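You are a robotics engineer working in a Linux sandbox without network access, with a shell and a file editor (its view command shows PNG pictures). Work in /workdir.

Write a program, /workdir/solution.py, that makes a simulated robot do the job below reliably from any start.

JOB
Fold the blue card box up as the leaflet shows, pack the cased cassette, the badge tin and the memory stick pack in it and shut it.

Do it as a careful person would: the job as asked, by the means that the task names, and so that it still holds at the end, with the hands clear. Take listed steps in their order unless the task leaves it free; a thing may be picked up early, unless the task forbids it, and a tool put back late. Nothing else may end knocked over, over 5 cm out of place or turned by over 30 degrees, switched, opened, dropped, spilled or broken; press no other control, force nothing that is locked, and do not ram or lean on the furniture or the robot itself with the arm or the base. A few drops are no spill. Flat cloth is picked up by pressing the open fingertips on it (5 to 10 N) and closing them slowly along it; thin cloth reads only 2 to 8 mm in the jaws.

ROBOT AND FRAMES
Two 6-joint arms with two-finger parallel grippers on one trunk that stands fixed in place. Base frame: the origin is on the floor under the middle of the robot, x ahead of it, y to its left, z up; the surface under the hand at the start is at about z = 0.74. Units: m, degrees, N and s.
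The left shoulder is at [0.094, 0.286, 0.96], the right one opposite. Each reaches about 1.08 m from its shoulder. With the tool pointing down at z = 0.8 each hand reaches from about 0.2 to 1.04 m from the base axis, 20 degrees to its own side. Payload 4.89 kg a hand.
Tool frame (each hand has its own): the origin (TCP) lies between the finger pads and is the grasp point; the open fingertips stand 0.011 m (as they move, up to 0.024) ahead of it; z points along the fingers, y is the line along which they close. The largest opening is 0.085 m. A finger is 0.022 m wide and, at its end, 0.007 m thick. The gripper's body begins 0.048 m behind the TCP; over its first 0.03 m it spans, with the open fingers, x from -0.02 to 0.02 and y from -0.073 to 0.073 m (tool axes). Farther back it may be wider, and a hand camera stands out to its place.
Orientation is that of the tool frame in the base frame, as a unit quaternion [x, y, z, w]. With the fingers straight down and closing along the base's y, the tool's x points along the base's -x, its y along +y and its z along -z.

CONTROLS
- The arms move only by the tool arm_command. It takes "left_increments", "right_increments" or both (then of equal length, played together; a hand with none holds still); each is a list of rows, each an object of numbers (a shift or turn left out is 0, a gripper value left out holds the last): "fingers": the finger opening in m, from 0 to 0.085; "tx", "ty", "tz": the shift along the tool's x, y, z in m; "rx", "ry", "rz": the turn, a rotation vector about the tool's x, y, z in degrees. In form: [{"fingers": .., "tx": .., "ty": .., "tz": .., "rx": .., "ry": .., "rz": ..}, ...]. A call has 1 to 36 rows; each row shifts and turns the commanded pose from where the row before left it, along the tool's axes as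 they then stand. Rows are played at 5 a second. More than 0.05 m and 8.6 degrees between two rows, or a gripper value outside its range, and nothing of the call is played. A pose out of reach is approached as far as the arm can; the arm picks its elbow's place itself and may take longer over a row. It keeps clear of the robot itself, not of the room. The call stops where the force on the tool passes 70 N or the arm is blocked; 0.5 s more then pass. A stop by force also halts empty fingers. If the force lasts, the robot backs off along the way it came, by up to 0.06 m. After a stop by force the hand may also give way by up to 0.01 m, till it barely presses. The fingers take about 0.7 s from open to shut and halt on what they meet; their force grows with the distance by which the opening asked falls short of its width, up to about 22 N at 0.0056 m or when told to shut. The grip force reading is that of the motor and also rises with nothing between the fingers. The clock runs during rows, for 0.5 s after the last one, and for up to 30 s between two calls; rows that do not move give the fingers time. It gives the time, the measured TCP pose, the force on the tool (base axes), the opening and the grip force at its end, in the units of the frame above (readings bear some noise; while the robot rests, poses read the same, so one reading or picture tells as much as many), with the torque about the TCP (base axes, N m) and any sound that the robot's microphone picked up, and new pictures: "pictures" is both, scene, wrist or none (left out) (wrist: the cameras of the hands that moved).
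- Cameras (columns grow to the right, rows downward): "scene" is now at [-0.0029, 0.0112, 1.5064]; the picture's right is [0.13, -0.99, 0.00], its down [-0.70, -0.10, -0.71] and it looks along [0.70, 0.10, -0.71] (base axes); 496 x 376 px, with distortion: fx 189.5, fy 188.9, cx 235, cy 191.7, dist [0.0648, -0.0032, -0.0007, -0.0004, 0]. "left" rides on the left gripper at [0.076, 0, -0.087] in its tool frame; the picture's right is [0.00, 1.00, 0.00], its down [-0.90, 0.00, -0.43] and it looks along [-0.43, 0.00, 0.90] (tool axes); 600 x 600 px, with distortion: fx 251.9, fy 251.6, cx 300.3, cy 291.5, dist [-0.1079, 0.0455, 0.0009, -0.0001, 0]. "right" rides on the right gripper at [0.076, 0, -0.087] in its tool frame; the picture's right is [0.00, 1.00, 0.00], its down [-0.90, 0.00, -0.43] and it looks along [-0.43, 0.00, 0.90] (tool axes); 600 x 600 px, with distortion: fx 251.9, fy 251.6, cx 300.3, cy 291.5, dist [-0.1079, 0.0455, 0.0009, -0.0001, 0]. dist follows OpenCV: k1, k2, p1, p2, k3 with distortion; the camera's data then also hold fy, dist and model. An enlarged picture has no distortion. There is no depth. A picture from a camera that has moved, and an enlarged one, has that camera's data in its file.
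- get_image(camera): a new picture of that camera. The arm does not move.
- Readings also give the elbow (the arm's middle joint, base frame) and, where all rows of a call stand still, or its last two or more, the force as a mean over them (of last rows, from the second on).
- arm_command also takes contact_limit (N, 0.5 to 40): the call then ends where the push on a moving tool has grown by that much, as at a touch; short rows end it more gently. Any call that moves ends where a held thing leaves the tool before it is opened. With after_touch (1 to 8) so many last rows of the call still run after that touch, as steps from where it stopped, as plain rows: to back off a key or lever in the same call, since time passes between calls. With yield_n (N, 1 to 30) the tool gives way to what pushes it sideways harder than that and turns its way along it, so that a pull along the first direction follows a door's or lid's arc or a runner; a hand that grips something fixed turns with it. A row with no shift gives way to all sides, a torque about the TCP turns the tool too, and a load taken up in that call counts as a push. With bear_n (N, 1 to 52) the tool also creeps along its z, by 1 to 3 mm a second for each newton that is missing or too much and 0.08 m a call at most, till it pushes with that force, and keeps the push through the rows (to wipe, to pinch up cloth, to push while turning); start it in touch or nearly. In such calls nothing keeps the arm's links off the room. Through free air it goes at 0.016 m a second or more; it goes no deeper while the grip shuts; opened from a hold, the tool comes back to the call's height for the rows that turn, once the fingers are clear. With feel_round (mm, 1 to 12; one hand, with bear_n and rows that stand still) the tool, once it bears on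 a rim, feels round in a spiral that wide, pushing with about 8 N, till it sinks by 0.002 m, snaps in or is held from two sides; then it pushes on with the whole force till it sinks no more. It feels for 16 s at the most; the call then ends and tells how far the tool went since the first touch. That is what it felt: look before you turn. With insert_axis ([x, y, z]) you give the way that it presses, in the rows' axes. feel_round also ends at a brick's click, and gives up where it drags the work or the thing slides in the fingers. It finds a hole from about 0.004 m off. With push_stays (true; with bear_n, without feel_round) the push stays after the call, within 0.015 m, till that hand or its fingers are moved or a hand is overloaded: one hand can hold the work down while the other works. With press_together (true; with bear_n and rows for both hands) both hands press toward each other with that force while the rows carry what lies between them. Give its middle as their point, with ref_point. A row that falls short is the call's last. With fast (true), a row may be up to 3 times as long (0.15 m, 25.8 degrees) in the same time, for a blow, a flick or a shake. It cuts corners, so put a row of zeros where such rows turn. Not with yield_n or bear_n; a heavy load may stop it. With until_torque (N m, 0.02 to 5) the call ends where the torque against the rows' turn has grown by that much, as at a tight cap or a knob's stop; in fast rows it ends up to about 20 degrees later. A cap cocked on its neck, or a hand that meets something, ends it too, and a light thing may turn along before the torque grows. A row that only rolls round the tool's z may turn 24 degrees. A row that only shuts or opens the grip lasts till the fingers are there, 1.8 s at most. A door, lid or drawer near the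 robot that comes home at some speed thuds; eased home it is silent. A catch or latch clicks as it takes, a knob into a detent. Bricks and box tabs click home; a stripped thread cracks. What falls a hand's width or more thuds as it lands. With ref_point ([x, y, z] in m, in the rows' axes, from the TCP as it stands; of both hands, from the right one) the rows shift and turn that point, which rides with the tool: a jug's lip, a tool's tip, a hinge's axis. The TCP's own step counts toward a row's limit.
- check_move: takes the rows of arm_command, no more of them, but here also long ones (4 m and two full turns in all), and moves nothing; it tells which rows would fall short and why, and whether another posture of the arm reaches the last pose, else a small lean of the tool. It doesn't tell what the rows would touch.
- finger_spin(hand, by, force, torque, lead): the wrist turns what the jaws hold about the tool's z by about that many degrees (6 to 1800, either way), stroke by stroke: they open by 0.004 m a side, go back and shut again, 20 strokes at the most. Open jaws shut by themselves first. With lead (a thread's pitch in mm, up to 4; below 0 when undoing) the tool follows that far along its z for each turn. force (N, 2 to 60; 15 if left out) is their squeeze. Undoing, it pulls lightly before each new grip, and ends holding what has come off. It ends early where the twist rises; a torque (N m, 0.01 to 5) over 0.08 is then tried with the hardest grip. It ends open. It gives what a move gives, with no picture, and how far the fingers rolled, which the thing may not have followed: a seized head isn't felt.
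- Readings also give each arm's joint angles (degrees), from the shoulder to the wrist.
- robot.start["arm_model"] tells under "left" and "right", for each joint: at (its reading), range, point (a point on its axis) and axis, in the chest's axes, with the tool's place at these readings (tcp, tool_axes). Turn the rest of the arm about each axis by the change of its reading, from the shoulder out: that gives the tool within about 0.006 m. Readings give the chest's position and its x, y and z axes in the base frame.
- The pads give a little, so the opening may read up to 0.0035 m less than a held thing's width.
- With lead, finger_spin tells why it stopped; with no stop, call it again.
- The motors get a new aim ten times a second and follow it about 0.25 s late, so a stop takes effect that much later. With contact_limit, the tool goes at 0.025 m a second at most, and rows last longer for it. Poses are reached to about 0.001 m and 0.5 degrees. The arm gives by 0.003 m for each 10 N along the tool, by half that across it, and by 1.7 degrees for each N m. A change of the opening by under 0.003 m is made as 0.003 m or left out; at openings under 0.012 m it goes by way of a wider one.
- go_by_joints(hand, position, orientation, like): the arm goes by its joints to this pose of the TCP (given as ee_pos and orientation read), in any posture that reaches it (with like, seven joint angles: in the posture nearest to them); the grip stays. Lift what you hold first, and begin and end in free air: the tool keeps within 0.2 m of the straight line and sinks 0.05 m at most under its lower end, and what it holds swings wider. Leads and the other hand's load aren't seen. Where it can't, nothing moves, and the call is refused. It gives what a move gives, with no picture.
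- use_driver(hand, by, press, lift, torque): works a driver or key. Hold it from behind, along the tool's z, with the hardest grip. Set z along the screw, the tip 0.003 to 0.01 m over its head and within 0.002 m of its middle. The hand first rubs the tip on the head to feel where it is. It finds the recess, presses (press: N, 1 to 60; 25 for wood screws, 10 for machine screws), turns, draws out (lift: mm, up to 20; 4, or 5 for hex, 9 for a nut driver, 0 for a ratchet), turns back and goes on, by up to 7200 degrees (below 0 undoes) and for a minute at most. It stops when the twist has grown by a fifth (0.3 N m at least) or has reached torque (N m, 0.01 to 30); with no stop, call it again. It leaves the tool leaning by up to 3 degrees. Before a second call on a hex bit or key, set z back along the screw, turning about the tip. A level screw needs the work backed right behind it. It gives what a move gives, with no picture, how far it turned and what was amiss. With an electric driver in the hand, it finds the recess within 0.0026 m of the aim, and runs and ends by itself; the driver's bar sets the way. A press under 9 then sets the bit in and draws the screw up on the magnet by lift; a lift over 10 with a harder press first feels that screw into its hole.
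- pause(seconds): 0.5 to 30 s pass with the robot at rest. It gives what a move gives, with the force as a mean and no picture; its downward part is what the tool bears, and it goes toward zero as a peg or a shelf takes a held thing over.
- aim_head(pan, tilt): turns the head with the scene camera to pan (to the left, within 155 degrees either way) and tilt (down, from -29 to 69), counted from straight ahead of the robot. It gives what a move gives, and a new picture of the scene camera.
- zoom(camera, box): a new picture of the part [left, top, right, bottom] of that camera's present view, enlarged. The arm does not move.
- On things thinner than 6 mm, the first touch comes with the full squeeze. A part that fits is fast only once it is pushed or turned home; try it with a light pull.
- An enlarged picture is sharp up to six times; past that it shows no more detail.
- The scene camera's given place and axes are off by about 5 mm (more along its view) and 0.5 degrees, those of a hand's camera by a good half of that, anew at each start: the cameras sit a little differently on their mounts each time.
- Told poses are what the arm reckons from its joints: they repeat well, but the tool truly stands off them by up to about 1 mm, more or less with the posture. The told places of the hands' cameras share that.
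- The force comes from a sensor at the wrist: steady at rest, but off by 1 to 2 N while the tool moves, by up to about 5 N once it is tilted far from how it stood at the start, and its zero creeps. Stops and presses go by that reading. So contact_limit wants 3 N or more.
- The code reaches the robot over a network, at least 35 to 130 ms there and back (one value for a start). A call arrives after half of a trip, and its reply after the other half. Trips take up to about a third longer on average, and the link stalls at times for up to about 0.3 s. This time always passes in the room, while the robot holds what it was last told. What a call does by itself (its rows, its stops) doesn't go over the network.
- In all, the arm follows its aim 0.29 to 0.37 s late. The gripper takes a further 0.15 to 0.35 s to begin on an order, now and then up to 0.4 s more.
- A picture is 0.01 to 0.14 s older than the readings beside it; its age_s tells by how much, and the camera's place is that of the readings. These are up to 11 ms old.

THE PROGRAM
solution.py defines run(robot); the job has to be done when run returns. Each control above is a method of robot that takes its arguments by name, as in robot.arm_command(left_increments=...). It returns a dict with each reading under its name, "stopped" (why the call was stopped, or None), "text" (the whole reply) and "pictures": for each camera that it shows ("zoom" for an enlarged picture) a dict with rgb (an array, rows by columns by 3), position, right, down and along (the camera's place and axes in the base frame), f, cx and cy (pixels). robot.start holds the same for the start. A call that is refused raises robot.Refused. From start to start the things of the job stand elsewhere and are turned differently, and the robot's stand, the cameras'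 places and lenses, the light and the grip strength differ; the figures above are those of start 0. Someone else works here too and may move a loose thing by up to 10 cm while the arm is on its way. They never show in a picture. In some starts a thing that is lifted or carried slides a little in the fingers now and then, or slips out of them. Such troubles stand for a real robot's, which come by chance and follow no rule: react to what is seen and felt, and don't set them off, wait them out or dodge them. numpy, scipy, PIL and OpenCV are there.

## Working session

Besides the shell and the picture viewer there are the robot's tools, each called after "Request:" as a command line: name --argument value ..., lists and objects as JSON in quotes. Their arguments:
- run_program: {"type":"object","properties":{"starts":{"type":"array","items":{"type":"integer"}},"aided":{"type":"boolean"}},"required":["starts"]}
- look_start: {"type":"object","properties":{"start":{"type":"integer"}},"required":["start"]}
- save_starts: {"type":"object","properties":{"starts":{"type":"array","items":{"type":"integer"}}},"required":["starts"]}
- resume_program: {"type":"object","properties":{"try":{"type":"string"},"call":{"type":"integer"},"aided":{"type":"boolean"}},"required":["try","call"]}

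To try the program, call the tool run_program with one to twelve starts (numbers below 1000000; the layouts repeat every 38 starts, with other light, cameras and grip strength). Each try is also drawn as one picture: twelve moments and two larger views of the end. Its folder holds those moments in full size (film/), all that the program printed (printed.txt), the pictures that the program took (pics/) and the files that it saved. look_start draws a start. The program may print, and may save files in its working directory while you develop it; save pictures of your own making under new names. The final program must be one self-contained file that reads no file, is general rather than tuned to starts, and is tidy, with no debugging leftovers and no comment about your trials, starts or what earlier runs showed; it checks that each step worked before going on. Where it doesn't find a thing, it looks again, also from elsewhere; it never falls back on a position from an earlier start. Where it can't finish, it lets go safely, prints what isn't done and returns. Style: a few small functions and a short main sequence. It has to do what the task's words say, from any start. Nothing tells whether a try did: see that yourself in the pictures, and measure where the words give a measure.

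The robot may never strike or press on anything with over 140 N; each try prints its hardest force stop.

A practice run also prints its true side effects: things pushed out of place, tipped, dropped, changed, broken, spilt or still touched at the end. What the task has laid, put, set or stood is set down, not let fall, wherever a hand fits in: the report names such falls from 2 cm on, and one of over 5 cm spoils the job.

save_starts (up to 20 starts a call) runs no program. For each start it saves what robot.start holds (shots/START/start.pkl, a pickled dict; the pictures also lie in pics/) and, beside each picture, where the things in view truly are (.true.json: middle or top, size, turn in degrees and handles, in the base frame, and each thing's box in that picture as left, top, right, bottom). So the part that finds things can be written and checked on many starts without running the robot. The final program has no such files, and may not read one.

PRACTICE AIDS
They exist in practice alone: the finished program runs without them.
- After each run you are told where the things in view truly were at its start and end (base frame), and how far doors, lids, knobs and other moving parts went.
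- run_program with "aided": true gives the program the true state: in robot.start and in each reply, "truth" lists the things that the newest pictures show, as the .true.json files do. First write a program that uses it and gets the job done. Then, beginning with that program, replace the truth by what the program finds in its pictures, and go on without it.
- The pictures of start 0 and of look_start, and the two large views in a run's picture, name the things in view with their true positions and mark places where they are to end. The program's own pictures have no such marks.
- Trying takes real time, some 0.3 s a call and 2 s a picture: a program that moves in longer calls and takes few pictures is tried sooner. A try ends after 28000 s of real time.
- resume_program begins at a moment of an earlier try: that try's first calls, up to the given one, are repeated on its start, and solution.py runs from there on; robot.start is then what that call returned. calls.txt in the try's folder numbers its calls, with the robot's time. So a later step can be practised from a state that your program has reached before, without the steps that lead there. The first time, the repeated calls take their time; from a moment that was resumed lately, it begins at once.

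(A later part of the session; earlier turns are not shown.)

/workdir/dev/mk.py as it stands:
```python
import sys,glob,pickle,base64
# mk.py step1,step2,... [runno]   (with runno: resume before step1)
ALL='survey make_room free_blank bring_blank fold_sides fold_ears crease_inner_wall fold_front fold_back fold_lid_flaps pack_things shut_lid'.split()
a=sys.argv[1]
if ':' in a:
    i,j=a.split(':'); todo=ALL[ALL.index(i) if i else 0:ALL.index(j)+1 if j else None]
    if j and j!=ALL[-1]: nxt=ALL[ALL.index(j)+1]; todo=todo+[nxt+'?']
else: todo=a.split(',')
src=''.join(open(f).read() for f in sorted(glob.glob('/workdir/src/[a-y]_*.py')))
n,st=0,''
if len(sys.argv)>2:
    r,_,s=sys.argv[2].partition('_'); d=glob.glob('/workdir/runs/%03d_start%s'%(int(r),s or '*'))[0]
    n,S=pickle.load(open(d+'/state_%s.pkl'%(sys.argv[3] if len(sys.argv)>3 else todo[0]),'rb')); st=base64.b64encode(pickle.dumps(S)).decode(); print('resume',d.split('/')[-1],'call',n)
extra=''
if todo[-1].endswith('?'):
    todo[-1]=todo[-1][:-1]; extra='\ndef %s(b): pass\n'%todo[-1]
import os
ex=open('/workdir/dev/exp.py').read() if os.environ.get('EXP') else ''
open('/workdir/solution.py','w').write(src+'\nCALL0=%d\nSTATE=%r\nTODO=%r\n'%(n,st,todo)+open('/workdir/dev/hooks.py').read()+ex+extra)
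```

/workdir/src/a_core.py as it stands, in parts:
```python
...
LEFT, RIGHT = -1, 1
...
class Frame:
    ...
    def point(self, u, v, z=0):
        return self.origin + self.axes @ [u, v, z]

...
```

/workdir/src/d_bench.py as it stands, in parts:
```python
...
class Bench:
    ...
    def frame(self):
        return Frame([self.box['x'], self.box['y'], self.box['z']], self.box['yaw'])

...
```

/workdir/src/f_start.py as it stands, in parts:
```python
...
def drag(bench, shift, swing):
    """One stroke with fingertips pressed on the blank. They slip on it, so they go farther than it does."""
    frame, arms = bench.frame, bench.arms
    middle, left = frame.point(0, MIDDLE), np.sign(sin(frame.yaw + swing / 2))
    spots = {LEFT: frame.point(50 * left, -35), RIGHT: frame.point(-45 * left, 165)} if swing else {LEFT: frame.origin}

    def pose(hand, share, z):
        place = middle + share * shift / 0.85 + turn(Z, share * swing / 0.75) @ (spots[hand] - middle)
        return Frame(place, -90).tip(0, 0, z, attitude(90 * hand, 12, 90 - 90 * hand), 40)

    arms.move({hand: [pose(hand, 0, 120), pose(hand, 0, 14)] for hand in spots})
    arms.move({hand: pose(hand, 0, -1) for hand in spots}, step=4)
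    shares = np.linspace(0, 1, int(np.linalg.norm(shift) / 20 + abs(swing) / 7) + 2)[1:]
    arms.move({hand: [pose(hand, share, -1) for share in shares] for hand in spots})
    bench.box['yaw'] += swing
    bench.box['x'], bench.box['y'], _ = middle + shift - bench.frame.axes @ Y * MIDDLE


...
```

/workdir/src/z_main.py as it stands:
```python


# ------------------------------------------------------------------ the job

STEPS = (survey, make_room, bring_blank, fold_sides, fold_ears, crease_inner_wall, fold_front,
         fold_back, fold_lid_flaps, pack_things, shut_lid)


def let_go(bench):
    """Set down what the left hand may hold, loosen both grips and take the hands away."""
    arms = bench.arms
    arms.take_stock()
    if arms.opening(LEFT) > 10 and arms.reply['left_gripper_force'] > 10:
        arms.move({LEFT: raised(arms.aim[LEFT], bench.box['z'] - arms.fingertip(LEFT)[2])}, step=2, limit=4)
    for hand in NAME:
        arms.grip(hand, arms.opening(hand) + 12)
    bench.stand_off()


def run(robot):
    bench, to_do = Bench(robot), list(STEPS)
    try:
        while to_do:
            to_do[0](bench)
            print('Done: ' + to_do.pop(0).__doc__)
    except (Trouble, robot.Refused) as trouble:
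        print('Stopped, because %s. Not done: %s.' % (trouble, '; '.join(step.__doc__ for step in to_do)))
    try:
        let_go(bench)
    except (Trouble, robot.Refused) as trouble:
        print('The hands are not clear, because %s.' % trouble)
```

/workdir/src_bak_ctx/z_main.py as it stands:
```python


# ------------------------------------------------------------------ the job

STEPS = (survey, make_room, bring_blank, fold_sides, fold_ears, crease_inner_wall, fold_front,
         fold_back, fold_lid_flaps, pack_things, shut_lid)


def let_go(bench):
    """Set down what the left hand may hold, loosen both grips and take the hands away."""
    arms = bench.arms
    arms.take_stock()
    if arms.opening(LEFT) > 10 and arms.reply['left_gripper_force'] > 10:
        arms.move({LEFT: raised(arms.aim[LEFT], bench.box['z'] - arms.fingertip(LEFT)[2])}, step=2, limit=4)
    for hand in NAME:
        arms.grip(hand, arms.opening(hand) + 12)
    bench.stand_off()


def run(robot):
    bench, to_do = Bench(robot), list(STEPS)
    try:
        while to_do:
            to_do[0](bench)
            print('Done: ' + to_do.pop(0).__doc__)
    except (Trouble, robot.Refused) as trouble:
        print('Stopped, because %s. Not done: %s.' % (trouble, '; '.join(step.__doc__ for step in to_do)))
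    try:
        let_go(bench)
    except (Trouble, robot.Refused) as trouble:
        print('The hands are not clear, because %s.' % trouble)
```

```bash
cd /workdir; python3 - <<'E'
p='src/f_start.py'; s=open(p).read()
s=s.replace("{LEFT: frame.point(50 * left, -35), RIGHT: frame.point(-45 * left, 165)}","{LEFT: frame.point(72 * left, -52), RIGHT: frame.point(-68 * left, 235)}")
s=s.replace("share * swing / 0.75","share * swing / 0.9")
open(p,'w').write(s)
E
python3 dev/mk.py bring_blank 73_52
```

```text
resume 073_start52 call 77
```

Request:
resume_program --try "073_start52" --call 77 --aided true

```text
start 52: the program ran to its end; ended at 259 s after 71 calls; force stops 0; side effects: none; picture: runs/074_start52/film.png
truly, at the start (base frame, m): blue card box middle [0.667, 0.021, 0.742], turned -168.0 degrees; cased cassette middle [0.788, 0.204, 0.775], turned -3.0 degrees; blue card box inside top [0.667, 0.02, 0.743], turned -168.0 degrees; badge tin middle [0.734, 0.283, 0.749], turned 134.0 degrees; memory stick pack middle [0.884, 0.069, 0.748], turned 95.0 degrees; blue card box right back ear middle [0.57, -0.099, 0.741], turned to 0.0 degrees (shut 90.0, open 0.0); cover nut middle [0.704, 0.49, 0.855], turned -90.0 degrees; blue card box right lid wing middle [0.599, -0.193, 0.743], turned to -0.0 degrees (shut 90.0, open 0.0); blue card box back wall middle [0.687, -0.076, 0.742], turned to 0.1 degrees (shut 90.0, open 0.0); head cover middle [0.704, 0.49, 0.827], turned -90.0 degrees; blue card box lid middle [0.706, -0.168, 0.742], turned to 0.6 degrees (shut 90.0, open 0.0); blue card box right side middle [0.55, -0.003, 0.742], turned to 0.0 degrees (shut 90.0, open 0.0); tape echo mix knob middle [0.65, 0.406, 0.778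], turned to 135.0 degrees (shut 0.0, open 270.0); tape echo repeat knob middle [0.65, 0.448, 0.778], turned to 135.0 degrees (shut 0.0, open 270.0); tape echo time knob middle [0.65, 0.49, 0.778], turned to 135.0 degrees (shut 0.0, open 270.0); blue card box lid flap middle [0.724, -0.256, 0.744], turned to 0.0 degrees (shut 90.0, open 0.0)
truly, at the end (base frame, m): blue card box middle [0.611, -0.065, 0.742], turned -98.0 degrees; cased cassette middle [0.537, 0.48, 0.775], turned 0.0 degrees; blue card box inside top [0.612, -0.066, 0.743], turned -98.0 degrees; badge tin middle [0.734, 0.283, 0.749], turned 134.0 degrees; memory stick pack middle [0.537, 0.3, 0.748], turned -180.0 degrees; blue card box left side middle [0.627, 0.053, 0.742], turned to 0.5 degrees (shut 90.0, open 0.0); blue card box left front ear middle [0.526, 0.066, 0.742], turned to 0.3 degrees (shut 90.0, open 0.0); blue card box left back ear middle [0.724, 0.039, 0.742], turned to 0.6 degrees (shut 90.0, open 0.0); blue card box front wall middle [0.512, -0.052, 0.741], turned to -0.0 degrees (shut 90.0, open 0.0); blue card box wall top middle [0.487, -0.049, 0.742], turned to 0.5 degrees (shut 90.0, open 0.0); blue card box back wall middle [0.709, -0.079, 0.742], turned to -0.0 degrees (shut 90.0, open 0.0); blue card box inner wall middle [0.462, -0.045, 0.742], turned to 0.0 degrees (shut 90.0, open 0.0); blue card box left lid wing middle [0.82, 0.017, 0.742], turned to 0.7 degrees (shut 90.0, open 0.0); blue card box lid middle [0.802, -0.091, 0.741], turned to 0.0 degrees (shut 90.0, open 0.0); blue card box right side middle [0.595, -0.183, 0.742], turned to 0.5 degrees (shut 90.0, open 0.0); blue card box right front ear middle [0.494, -0.17, 0.742], turned to 0.4 degrees (shut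 90.0, open 0.0)
truly, parts that move: blue card box right back ear turns from 90 (shut) to 0 (open) degrees: 0 at the start, 0 to 0.4 on the way, 0.4 at the end; blue card box right lid wing turns from 90 (shut) to 0 (open) degrees: -0 at the start, -0 to 0.6 on the way, 0.6 at the end; blue card box back wall turns from 90 (shut) to 0 (open) degrees: 0.1 at the start, -0.1 to 0.1 on the way, -0 at the end; blue card box lid turns from 90 (shut) to 0 (open) degrees: 0.6 at the start, -0 to 0.6 on the way, 0 at the end; blue card box right side turns from 90 (shut) to 0 (open) degrees: 0 at the start, 0 to 0.5 on the way, 0.5 at the end; tape echo mix knob turns from 0 (shut) to 270 (open) degrees: 135 at the start, 135 to 135 on the way, 135 at the end; tape echo repeat knob turns from 0 (shut) to 270 (open) degrees: 135 at the start, 135 to 135 on the way, 135 at the end; tape echo time knob turns from 0 (shut) to 270 (open) degrees: 135 at the start, 135 to 135 on the way, 135 at the end
```

```bash
cd /workdir; d=$(ls -d runs/* | tail -1); grep -E '^[0-9]+ look' $d/log.txt | awk '{split($4,a,","); printf "%.0f,%.0f,%.0f ", a[1],a[2],a[3]}'; grep -E "NOTE|FAIL" $d/log.txt | cut -c1-150; grep -E "^[0-9]+ drag" $d/full.txt | head -12 | cut -c1-120
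```

```text
666,21,-168 652,49,-151 644,42,-137 635,19,-122 622,-22,-120 611,-46,-106 610,-66,-98 610,-66,-98 80 drag:887 L[-72,-51,16]F[-0,-1,0]w40 R[67,235,14]F[1,0,0]w40 
81 drag:888 L[-71,-51,5]F[2,-1,10]w41 R[66,235,5]F[2,-1,13]w41 
82 drag:890 L[8,-105,4]F[-3,2,7]w42 R[-32,212,5]F[7,3,13]w42 
90 drag:887 L[-72,-52,14]F[1,-0,0]w40 R[67,237,13]F[1,-0,0]w40 
91 drag:888 L[-72,-52,5]F[2,-2,15]w41 R[67,237,5]F[2,-2,14]w41 
92 drag:890 L[22,-70,4]F[-6,-5,14]w42 R[-13,252,5]F[8,4,15]w42 
100 drag:887 L[-72,-52,13]F[0,-0,0]w40 R[68,233,14]F[1,-0,0]w40 
101 drag:888 L[-72,-52,5]F[2,-2,14]w41 R[68,233,5]F[2,-2,14]w41 
102 drag:890 L[45,-59,5]F[-7,-4,12]w42 R[9,258,5]F[7,2,13]w41 
111 drag:887 L[-1,3,14]F[-0,-1,0]w40 R[311,203,170]F[-0,0,-0]w0 
112 drag:888 L[-1,3,5]F[1,-4,12]w41 R[312,203,171]F[-0,-0,-1]w0 
113 drag:890 L[52,10,5]F[-3,1,4]w41 R[312,203,170]F[-0,-1,-0]w0 
```

```bash
cd /workdir; ls; wc -l src/*.py; cat dev/all.sh dev/final.sh; cat src/f_start.py
```

```text
__pycache__
dev
pics
runs
shots
solution.py
src
src_bak_ctx
start0
summ.py
  217 src/a_core.py
   96 src/b_model.py
  235 src/c_vision.py
  177 src/d_bench.py
   92 src/e_things.py
  156 src/f_start.py
  131 src/g_fold.py
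  125 src/h_front.py
  146 src/i_lid.py
   51 src/j_pack.py
   31 src/z_main.py
 1457 total
#!/bin/bash
cd /workdir; python3 dev/mk.py $(sed -n '/^STEPS/,/)/p' src/z_main.py | tr -d '\n ' | sed 's/STEPS=(//; s/)//')
#!/bin/bash
cd /workdir; cat src/[a-z]_*.py > solution.py; python3 -m py_compile solution.py && wc -l solution.py; python3 -m pyflakes solution.py 2>/dev/null


# ------------------------------------------------------------------ bringing the blank before the robot

SIDES_BACK = 135                 # the base's middle behind the table's edge while sides and ears are folded


def survey(bench):
    """find the blank and the table"""
    bench.stand_off()
    bench.aim_head(5, 50)
    bench.search_box(350, range(0, 360, 3))
    bench.look()
    over = bench.square(bench.box['x'], bench.box['y'])
    bench.arms.move({LEFT: over.tip(0, 0, HOVER, attitude(-90))})
    bench.arms.move({LEFT: over.tip(0, 0, 40, attitude(-90))})
    if not bench.arms.move({LEFT: over.tip(0, 0, -40, attitude(-90))}, step=2, limit=4):
        raise Trouble('the table was not felt')
    bench.box['z'] = bench.arms.fingertip(LEFT)[2] - CARD
    bench.calibrate()
    bench.stand_off()
    bench.find_edge()
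    ys = bench.clutter()[:, 1]
    bench.right_limit = ys[ys < bench.frame.point(0, MIDDLE)[1] - 100].max(initial=-600)


def working_y(bench):
    return max(-115, bench.right_limit + 190)


def turning_room(bench):
    """The y about which the blank's middle can turn to lie square, and how far left it then sweeps."""
    outline = np.vstack([outline for _, outline in PANELS.values()]) - MIDDLE * Y
    ys = np.array([outline @ turn(Z, yaw)[1] for yaw in np.linspace(bench.box['yaw'], -90, 20)])
    pivot = max(working_y(bench), bench.right_limit + 10 - ys.min())
    return pivot, pivot + ys.max()


def make_room(bench):
    """move the things to pack out of the way"""
    for _ in range(8):
        bench.look()
        swept = max(turning_room(bench)[1], np.vstack(panel_corners(bench.box))[:, 1].max()) + 15
        moved = False
        for later, name in zip((2, 1, 0), STANCES):
            thing = bench.locate(name)
            line = max(swept, working_y(bench) + (300 if thing.size[2] > 40 else 205))
            half = (thing.size[0] * abs(sin(thing.yaw)) + thing.size[1] * abs(cos(thing.yaw))) / 2
            if thing.place[1] - half < line:
                bench.stand_off()
                least = max(swept, working_y(bench) + 205) + 45
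                spot = free_spot(bench, bench.clutter(), max(least, line + 45), least + 90 * later)
                put_aside(bench, bench.seen_from_above(name, thing.place) or bench.locate(name), spot)
                moved = True
        if not moved:
            return
    raise Trouble('the things to pack could not be moved out of the way')


def drag(bench, shift, swing):
    """One stroke with fingertips pressed on the blank. They slip on it, so they go farther than it does."""
    frame, arms = bench.frame, bench.arms
    middle, left = frame.point(0, MIDDLE), np.sign(sin(frame.yaw + swing / 2))
    spots = {LEFT: frame.point(72 * left, -52), RIGHT: frame.point(-68 * left, 235)} if swing else {LEFT: frame.origin}

    def pose(hand, share, z):
        place = middle + share * shift / 0.85 + turn(Z, share * swing / 0.9) @ (spots[hand] - middle)
        return Frame(place, -90).tip(0, 0, z, attitude(90 * hand, 12, 90 - 90 * hand), 40)

    arms.move({hand: [pose(hand, 0, 120), pose(hand, 0, 14)] for hand in spots})
    arms.move({hand: pose(hand, 0, -1) for hand in spots}, step=4)
    shares = np.linspace(0, 1, int(np.linalg.norm(shift) / 20 + abs(swing) / 7) + 2)[1:]
    arms.move({hand: [pose(hand, share, -1) for share in shares] for hand in spots})
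    bench.box['yaw'] += swing
    bench.box['x'], bench.box['y'], _ = middle + shift - bench.frame.axes @ Y * MIDDLE


def find_dragged(bench):
    bench.step_aside()
    bench.search_box(60, bench.box['yaw'] + np.arange(-24, 25, 2))
    bench.look()


def cloth_on_blank(bench):
    """Points of the blank, 2 mm apart, on which the shirt lies."""
    view = bench.close_up(panel_corners(bench.box), 25)
    xs, ys = (bench.frame.origin[:2] + np.arange(-330, 330, 2)[:, None]).T
    teal = cv2.morphologyEx(np.uint8(view.top_view(view.teal(), xs, ys, bench.box['z']) > 0.5),
                            cv2.MORPH_OPEN, np.ones((2, 2)))
    points = np.array([bench.spot(xs[i], ys[j]) for i, j in np.argwhere(teal)]).reshape(-1, 3)
    return points[np.any([within(name, bench.frame.local(points)) for name in PANELS], 0)]


def pull_cloth(bench, place):
    """Pinch the cloth at a place and draw it along the table, straight away from the left hand."""
    arms, (x, y, _) = bench.arms, place - bench.arms.fingertip(LEFT)
    line, held = Frame(place, np.degrees(np.arctan2(y, x))), attitude(90, 5, 0)
    arms.move({RIGHT: [line.tip(0, 0, z, held, 70, 0) for z in (HOVER, 55)]})
    zero = arms.force(RIGHT)
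    arms.move({RIGHT: line.tip(0, 0, 1, held, 70, 0)}, step=5)
    arms.grip(RIGHT, 0)
    light = arms.aim[LEFT]
    arms.push(LEFT, light, -Z, 40)
    for u in range(10, 121, 10):
        arms.move({RIGHT: line.tip(u, 0, 11, held)}, step=2)
        if arms.opening(RIGHT) < 1 or np.linalg.norm(arms.force(RIGHT) - zero) > 42:
            break
    arms.grip(RIGHT, 50)
    arms.lift(RIGHT, bench.box['z'] + HOVER)
    arms.move({LEFT: light}, step=4)
    arms.move({RIGHT: bench.square(300, 0).tip(500, 0, 300, attitude(0), WIDE)})


def free_blank(bench):
    """draw the blank out from under the shirt beside it"""
    arms = bench.arms
    bench.look()
    bench.stand_off()
    covered = cloth_on_blank(bench)
    if len(covered) < 8:
        return
    home = covered[:, 1].max()
    hold = bench.square(*bench.frame.point(0, -20)[:2]).tip(0, 0, CARD + FINGER * sin(20), attitude(-90, 20, 180), WIDE)
    arms.move({LEFT: raised(hold, 90)})
    arms.press(LEFT, hold, 14)
    for _ in range(9):
        shift, before = home + 65 - covered[:, 1].max(), len(covered)
        if shift > 15:
            arms.move({LEFT: Pose(arms.aim[LEFT].position + Y * shift)}, step=8)
            bench.box['y'] += shift
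        else:
            pull_cloth(bench, covered.mean(0))
        bench.search_box(60, bench.box['yaw'] + np.arange(-16, 17, 1))
        covered = cloth_on_blank(bench)
        if len(covered) < 8:
            arms.move({LEFT: raised(arms.aim[LEFT], 12)}, step=4)
            return
    raise Trouble('the blank does not come out from under the shirt')


def bring_blank(bench):
    """lay the blank square before the robot"""
    bench.look()
    for _ in range(40):
        swing = -90 - bench.box['yaw']
        shift = (bench.spot(bench.edge + SIDES_BACK + MIDDLE, turning_room(bench)[0])
                 - bench.frame.point(0, MIDDLE))
        distance = np.linalg.norm(shift)
        if distance < 20 and abs(swing) < 8:
            return bench.calibrate()
        if distance > 45 or abs(swing) < 8:
            drag(bench, shift * min(1, 110 / distance), 0)
        else:
            drag(bench, shift, np.clip(swing, -30, 30))
        find_dragged(bench)
    raise Trouble('the blank does not follow the fingers')
```

```bash
cd /workdir; cat src/a_core.py src/b_model.py src/z_main.py
```

```text
"""Fold the blue card box, pack the cassette, the badge tin and the memory stick pack, and shut it.

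Lengths are in mm and angles in degrees. The box's frame has its origin on the table under the
middle of the base, with u to the right and v toward the lid. Card springs back, so every crease
is bent past its goal, held there, and then measured with the scene camera.
"""
import re
from collections import namedtuple

import cv2
import numpy as np
from scipy.optimize import least_squares
from scipy.spatial.transform import Rotation

X, Y, Z = np.eye(3)
LEFT, RIGHT = -1, 1
NAME = {LEFT: 'left', RIGHT: 'right'}
CARD = 3.0                       # thickness of the card
WIDE = 85                        # the jaws' largest opening
FINGER = 10.3                    # half the width of a finger
STIFFNESS = 3.3                  # N for each mm that a pressing hand is overdriven, at the most

Pose = namedtuple('Pose', 'position rotation opening', defaults=(None, None, None))


class Trouble(Exception):
    """A step cannot be finished."""


# ------------------------------------------------------------------ geometry

def cos(angle):
    return np.cos(np.radians(angle))


def sin(angle):
    return np.sin(np.radians(angle))


def unit(vector):
    return vector / np.linalg.norm(vector, axis=-1, keepdims=True)


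def turn(axis, angle):
    return Rotation.from_rotvec(np.multiply(axis, angle), degrees=True).as_matrix()


def nearest(angle, reference, period=360):
    return reference + (angle - reference + period / 2) % period - period / 2


def attitude(spin=0, lean=0, toward=0):
    """Fingers down, the hand's back leaning toward an azimuth (0: +u, 90: +v).

    At spin 0 the jaws close along u and the camera is on the -v side; at +90 it is on the +u side.
    """
    return turn(turn(Z, toward) @ Y, lean) @ turn(Z, spin + 90) @ np.diag([-1.0, 1, -1])


def finger_reach(opening):
    """How far the fingertips stand ahead of the tool point at this opening."""
    return np.sqrt(57.15 ** 2 - (opening / 2 - 5.5) ** 2) - 32.6


class Frame:
    """A level frame on the table."""

    def __init__(self, origin, yaw):
        self.origin, self.yaw, self.axes = np.array(origin, float), yaw, turn(Z, yaw)

    def point(self, u, v, z=0):
        return self.origin + self.axes @ [u, v, z]

    def local(self, point):
        return (point - self.origin) @ self.axes

    def tip(self, u, v, z, held, opening=0, shaped=None):
        """The pose that puts the fingertips (as they stand at the opening `shaped`) at u, v, z."""
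        rotation = self.axes @ held
        reach = finger_reach(opening if shaped is None else shaped)
        return Pose(self.point(u, v, z) - rotation[:, 2] * reach, rotation, opening)


def raised(pose, height):
    return pose._replace(position=pose.position + Z * height)


def abreast(pose, start, end):
    """The pose on the line from start to end that is nearest to this one."""
    way = end.position - start.position
    share = (pose.position - start.position) @ way / (way @ way + 1e-9)
    swing = Rotation.from_matrix(end.rotation @ start.rotation.T).as_rotvec(degrees=True)
    return Pose(start.position + share * way, turn(swing, np.clip(share, -1, 1)) @ start.rotation)


# ------------------------------------------------------------------ arms

class Arms:
    """Drives the hands through absolute poses and keeps the robot's last reply."""

    def __init__(self, robot):
        self.robot, self.reply, self.heard = robot, robot.start, ''
        self.take_stock()

    def take_stock(self):
        self.aim = {hand: self.pose(hand) for hand in NAME}

    def pose(self, hand):
        return Pose(1000 * np.array(self.reply[NAME[hand] + '_ee_pos']),
                    Rotation.from_quat(self.reply[NAME[hand] + '_orientation']).as_matrix())

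    def force(self, hand):
        return np.array(self.reply[NAME[hand] + '_wrist_force'])

    def opening(self, hand):
        return 1000 * self.reply[NAME[hand] + '_width']

    def fingertip(self, hand):
        position, rotation, _ = self.pose(hand)
        return position + rotation[:, 2] * finger_reach(self.opening(hand))

    def note(self, reply):
        self.reply = reply
        self.heard += ''.join(line for line in reply['text'].splitlines() if line.startswith('heard'))

    def wait(self, seconds):
        self.note(self.robot.pause(seconds=seconds))

    def grip(self, hand, opening):
        self.move({hand: [Pose(opening=opening)] * 3})

    def push(self, hand, pose, way, force):
        """From the free pose where the hand is, on to `pose` and along `way` until it pushes with this force."""
        zero, depth = self.force(hand), 0
        for _ in range(6):
            missing = force + (self.force(hand) - zero) @ way
            if missing < 0.07 * force:
                break
            depth = min(depth + min(missing, 38) / STIFFNESS, 26)
            self.move({hand: pose._replace(position=pose.position + way * depth)}, step=3)
        return missing < 0.3 * force

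    def press(self, hand, pose, force):
        """Come down on what lies under `pose` and bear on it."""
        self.move({hand: raised(pose, 9)})
        if not self.push(hand, pose, -Z, force):
            raise Trouble('nothing was felt under the %s hand' % NAME[hand])

    def lift(self, hand, height, step=15):
        """Raise the fingertips to a height in the base frame."""
        rise = height - self.aim[hand].position[2] - self.aim[hand].rotation[2, 2] * finger_reach(self.opening(hand))
        if rise > 1:
            self.move({hand: raised(self.aim[hand], rise)._replace(opening=None)}, step=step)

    def rows(self, paths, step, twist):
        """Split the hands' waypoints into rows of equal number that are short enough."""
        rows, at = {hand: [] for hand in paths}, dict(self.aim)
        for i in range(max(map(len, paths.values()))):
            legs = {}
            for hand, path in paths.items():
                goal = path[i] if i < len(path) else Pose()
                shift = 0 * Z if goal.position is None else goal.position - at[hand].position
                swing = 0 * Z if goal.rotation is None else Rotation.from_matrix(
                    goal.rotation @ at[hand].rotation.T).as_rotvec(degrees=True)
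                legs[hand] = shift, swing, goal.opening
            count = int(np.ceil(max(max(np.linalg.norm(shift) / step, np.linalg.norm(swing) / twist, 0.5)
                                    for shift, swing, _ in legs.values()) - 1e-6))
            for hand, (shift, swing, opening) in legs.items():
                rows[hand] += [Pose(at[hand].position + shift * k, turn(swing, k) @ at[hand].rotation, opening)
                               for k in np.arange(1, count + 1) / count]
                at[hand] = rows[hand][-1]
        return rows

    def increments(self, hand, poses):
        result, at = [], self.aim[hand]
        for pose in poses:
            shift = (pose.position - at.position) @ at.rotation / 1000
            swing = Rotation.from_matrix(at.rotation.T @ pose.rotation).as_rotvec(degrees=True)
            result.append(dict(zip(('tx', 'ty', 'tz', 'rx', 'ry', 'rz'), map(float, [*shift, *swing]))))
            if pose.opening is not None:
                result[-1]['fingers'] = float(np.clip(pose.opening, 0, WIDE)) / 1000
            at = pose
        return result

    def move(self, paths, step=40, twist=8, limit=None, carrying=False):
        """Move through the waypoints. Gives 'touch' at the force limit, 'lost' if the load goes, else None."""
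        paths = {hand: [path] if isinstance(path, Pose) else list(path) for hand, path in paths.items()}
        rows, restarts = self.rows(paths, step, twist), 0
        options = {'contact_limit': limit} if limit else {}
        while any(rows.values()):
            now = {hand: poses[:36] for hand, poses in rows.items()}
            self.note(self.robot.arm_command(pictures='none', **options, **{
                NAME[hand] + '_increments': self.increments(hand, poses) for hand, poses in now.items()}))
            stop, aim = self.reply['stopped'], self.aim
            if not stop:
                for hand, poses in now.items():
                    aim[hand], rows[hand] = poses[-1], rows[hand][36:]
                    if (NAME[hand] + ' hand out of reach' in self.reply['text']
                            and np.linalg.norm(self.pose(hand).position - poses[-1].position) > 4):
                        aim[hand] = self.pose(hand)
                continue
            done = int(re.search(r'row (\d+)|$', stop)[1] or 1) - 1
            self.take_stock()
            if "row's line" in stop:
                for hand, poses in now.items():
                    self.aim[hand] = abreast(self.aim[hand], ([aim[hand]] + poses)[done], poses[done])
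                return 'touch'
            if 'held thing left' not in stop:
                raise Trouble('an arm was stopped: ' + stop)
            if carrying:
                return 'lost'
            # Card that slides out from between open jaws also ends a call: go on from there.
            restarts += 1
            if restarts > 40:
                raise Trouble('an arm keeps being stopped: ' + stop)
            rows = self.rows({hand: rows[hand][done:] if hand in rows else [aim[hand]] for hand in NAME}, 40, 8)
        return None


# ------------------------------------------------------------------ the blank, as the leaflet draws it

def both_ways(half):
    """A panel that is symmetric about v, from its right half; its first edge is its hinge."""
    return [(-half[0][0], half[0][1])] + half + [(-u, v) for u, v in half[:0:-1]]


def blank_panels():
    """For each panel its parent and its flat outline, which begins with the hinge."""
    panels = {
        'base': (None, both_ways([(96.5, -76.5), (96.5, 76.5)])),
        'front wall': ('base', both_ways([(98.7, -76.5), (98.7, -122)])),
        'wall top': ('front wall', both_ways([(94.5, -122), (94.5, -128.3)])),
        'inner wall': ('wall top', both_ways([(94.5, -128.3), (91.5, -172.5)])),
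        'back wall': ('base', both_ways([(97.5, 76.5), (97.5, 122.3)])),
        'lid': ('back wall', both_ways([(93.3, 122.3), (93.3, 265.5)])),
        'flap': ('lid', both_ways([(87.7, 265.5), (77, 303.3)]))}
    for s, name in NAME.items():
        for part, parent, outline in (
                ('side', 'base', [(96.5, -73.5), (96.5, 73.5), (142, 73.5), (142, -73.5)]),
                ('front ear', name + ' side',
                 [(100.5, -73.5), (140.7, -73.5), (140.7, -112), (130.5, -132.5), (100.5, -132.5)]),
                ('back ear', name + ' side',
                 [(100.5, 73.5), (140.7, 73.5), (140.7, 105), (130.5, 125.5), (100.5, 125.5)]),
                ('wing', 'lid', [(93.3, 128), (93.3, 259), (130.3, 245), (130.3, 169), (125, 158),
                                 (117, 144), (108, 135), (100, 130)])):
            panels[f'{name} {part}'] = parent, [(s * u, v) for u, v in outline]
    return {name: (parent, np.array([(u, v, CARD / 2) for u, v in outline]))
            for name, (parent, outline) in panels.items()}


def outward(outline):
    """The outward normals of a convex outline's edges."""
    normals = unit(np.cross(np.roll(outline, -1, 0) - outline, Z))
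    return normals * np.sign(normals[0] @ (outline[0] - outline.mean(0)))


def within(name, points):
    return (points @ NORMALS[name].T < (PANELS[name][1] * NORMALS[name]).sum(1)).all(1)


def border_samples():
    """Points along every panel's border: panel, place, outward normal, and whether it is a cut edge."""
    samples = [(name, a + (b - a) * t, normal) for name, (_, outline) in PANELS.items()
               for a, b, normal in zip(outline, np.roll(outline, -1, 0), NORMALS[name])
               for t in np.linspace(0, 1, int(np.linalg.norm(b - a) / 5) + 2)[1:-1]]
    names, points, normals = map(np.array, zip(*samples))
    cut = ~np.any([within(name, points + normals) for name in PANELS], 0)
    return names, points + 0.7 * normals * ~cut[:, None], normals, cut


PANELS = blank_panels()
NORMALS = {name: outward(outline) for name, (_, outline) in PANELS.items()}
OWNER, BORDER, BORDER_NORMAL, IS_CUT = border_samples()
MIDDLE = 65                      # v of the flat blank's middle
RIM = 47.5                       # height of the folded walls


def placements(box):
    """Each panel's rotation and shift, for a box given by x, y, z, yaw and its crease angles.

    'base' is the tray's tilt about the back crease; like 'back wall' it counts from the table.
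    """
    def hinged(parent, pivot, rotation):
        return parent[0] @ rotation, parent[1] + parent[0] @ (pivot - rotation @ pivot)

    level = turn(Z, box['yaw']), np.array([box['x'], box['y'], box['z']])
    placed = {'base': hinged(level, PANELS['back wall'][1][0], turn(X, -box['base']))}
    for name, (parent, outline) in PANELS.items():
        if parent:
            placed[name] = hinged(level if name == 'back wall' else placed[parent], outline[0],
                                  turn(np.cross(Z, NORMALS[name][0]), box[name]))
    return placed


def carried_by(name):
    """A panel and those that swing with it."""
    return [name] + [other for child, (parent, _) in PANELS.items()
                     if parent == name and child != 'back wall' for other in carried_by(child)]


def panel_corners(box):
    return [PANELS[name][1] @ rotation.T + shift for name, (rotation, shift) in placements(box).items()]


def first_hit(placed, eye, points):
    """How far before each point the line of sight from the eye meets card (-inf: nowhere)."""
    before = np.full(len(points), -np.inf)
    for name, (rotation, shift) in placed.items():
        start, rays = (eye - shift) @ rotation, unit(points - eye) @ rotation
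        length = (CARD / 2 + np.sign(start[2] - CARD / 2) * CARD / 2 - start[2]) / (rays[:, 2] + 1e-12)
        hit = within(name, start + rays * length[:, None])
        before[hit] = np.maximum(before, np.linalg.norm(points - eye, axis=1) - length)[hit]
    return before


# ------------------------------------------------------------------ the job

STEPS = (survey, make_room, bring_blank, fold_sides, fold_ears, crease_inner_wall, fold_front,
         fold_back, fold_lid_flaps, pack_things, shut_lid)


def let_go(bench):
    """Set down what the left hand may hold, loosen both grips and take the hands away."""
    arms = bench.arms
    arms.take_stock()
    if arms.opening(LEFT) > 10 and arms.reply['left_gripper_force'] > 10:
        arms.move({LEFT: raised(arms.aim[LEFT], bench.box['z'] - arms.fingertip(LEFT)[2])}, step=2, limit=4)
    for hand in NAME:
        arms.grip(hand, arms.opening(hand) + 12)
    bench.stand_off()


def run(robot):
    bench, to_do = Bench(robot), list(STEPS)
    try:
        while to_do:
            to_do[0](bench)
            print('Done: ' + to_do.pop(0).__doc__)
    except (Trouble, robot.Refused) as trouble:
        print('Stopped, because %s. Not done: %s.' % (trouble, '; '.join(step.__doc__ for step in to_do)))
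    try:
        let_go(bench)
    except (Trouble, robot.Refused) as trouble:
        print('The hands are not clear, because %s.' % trouble)
```

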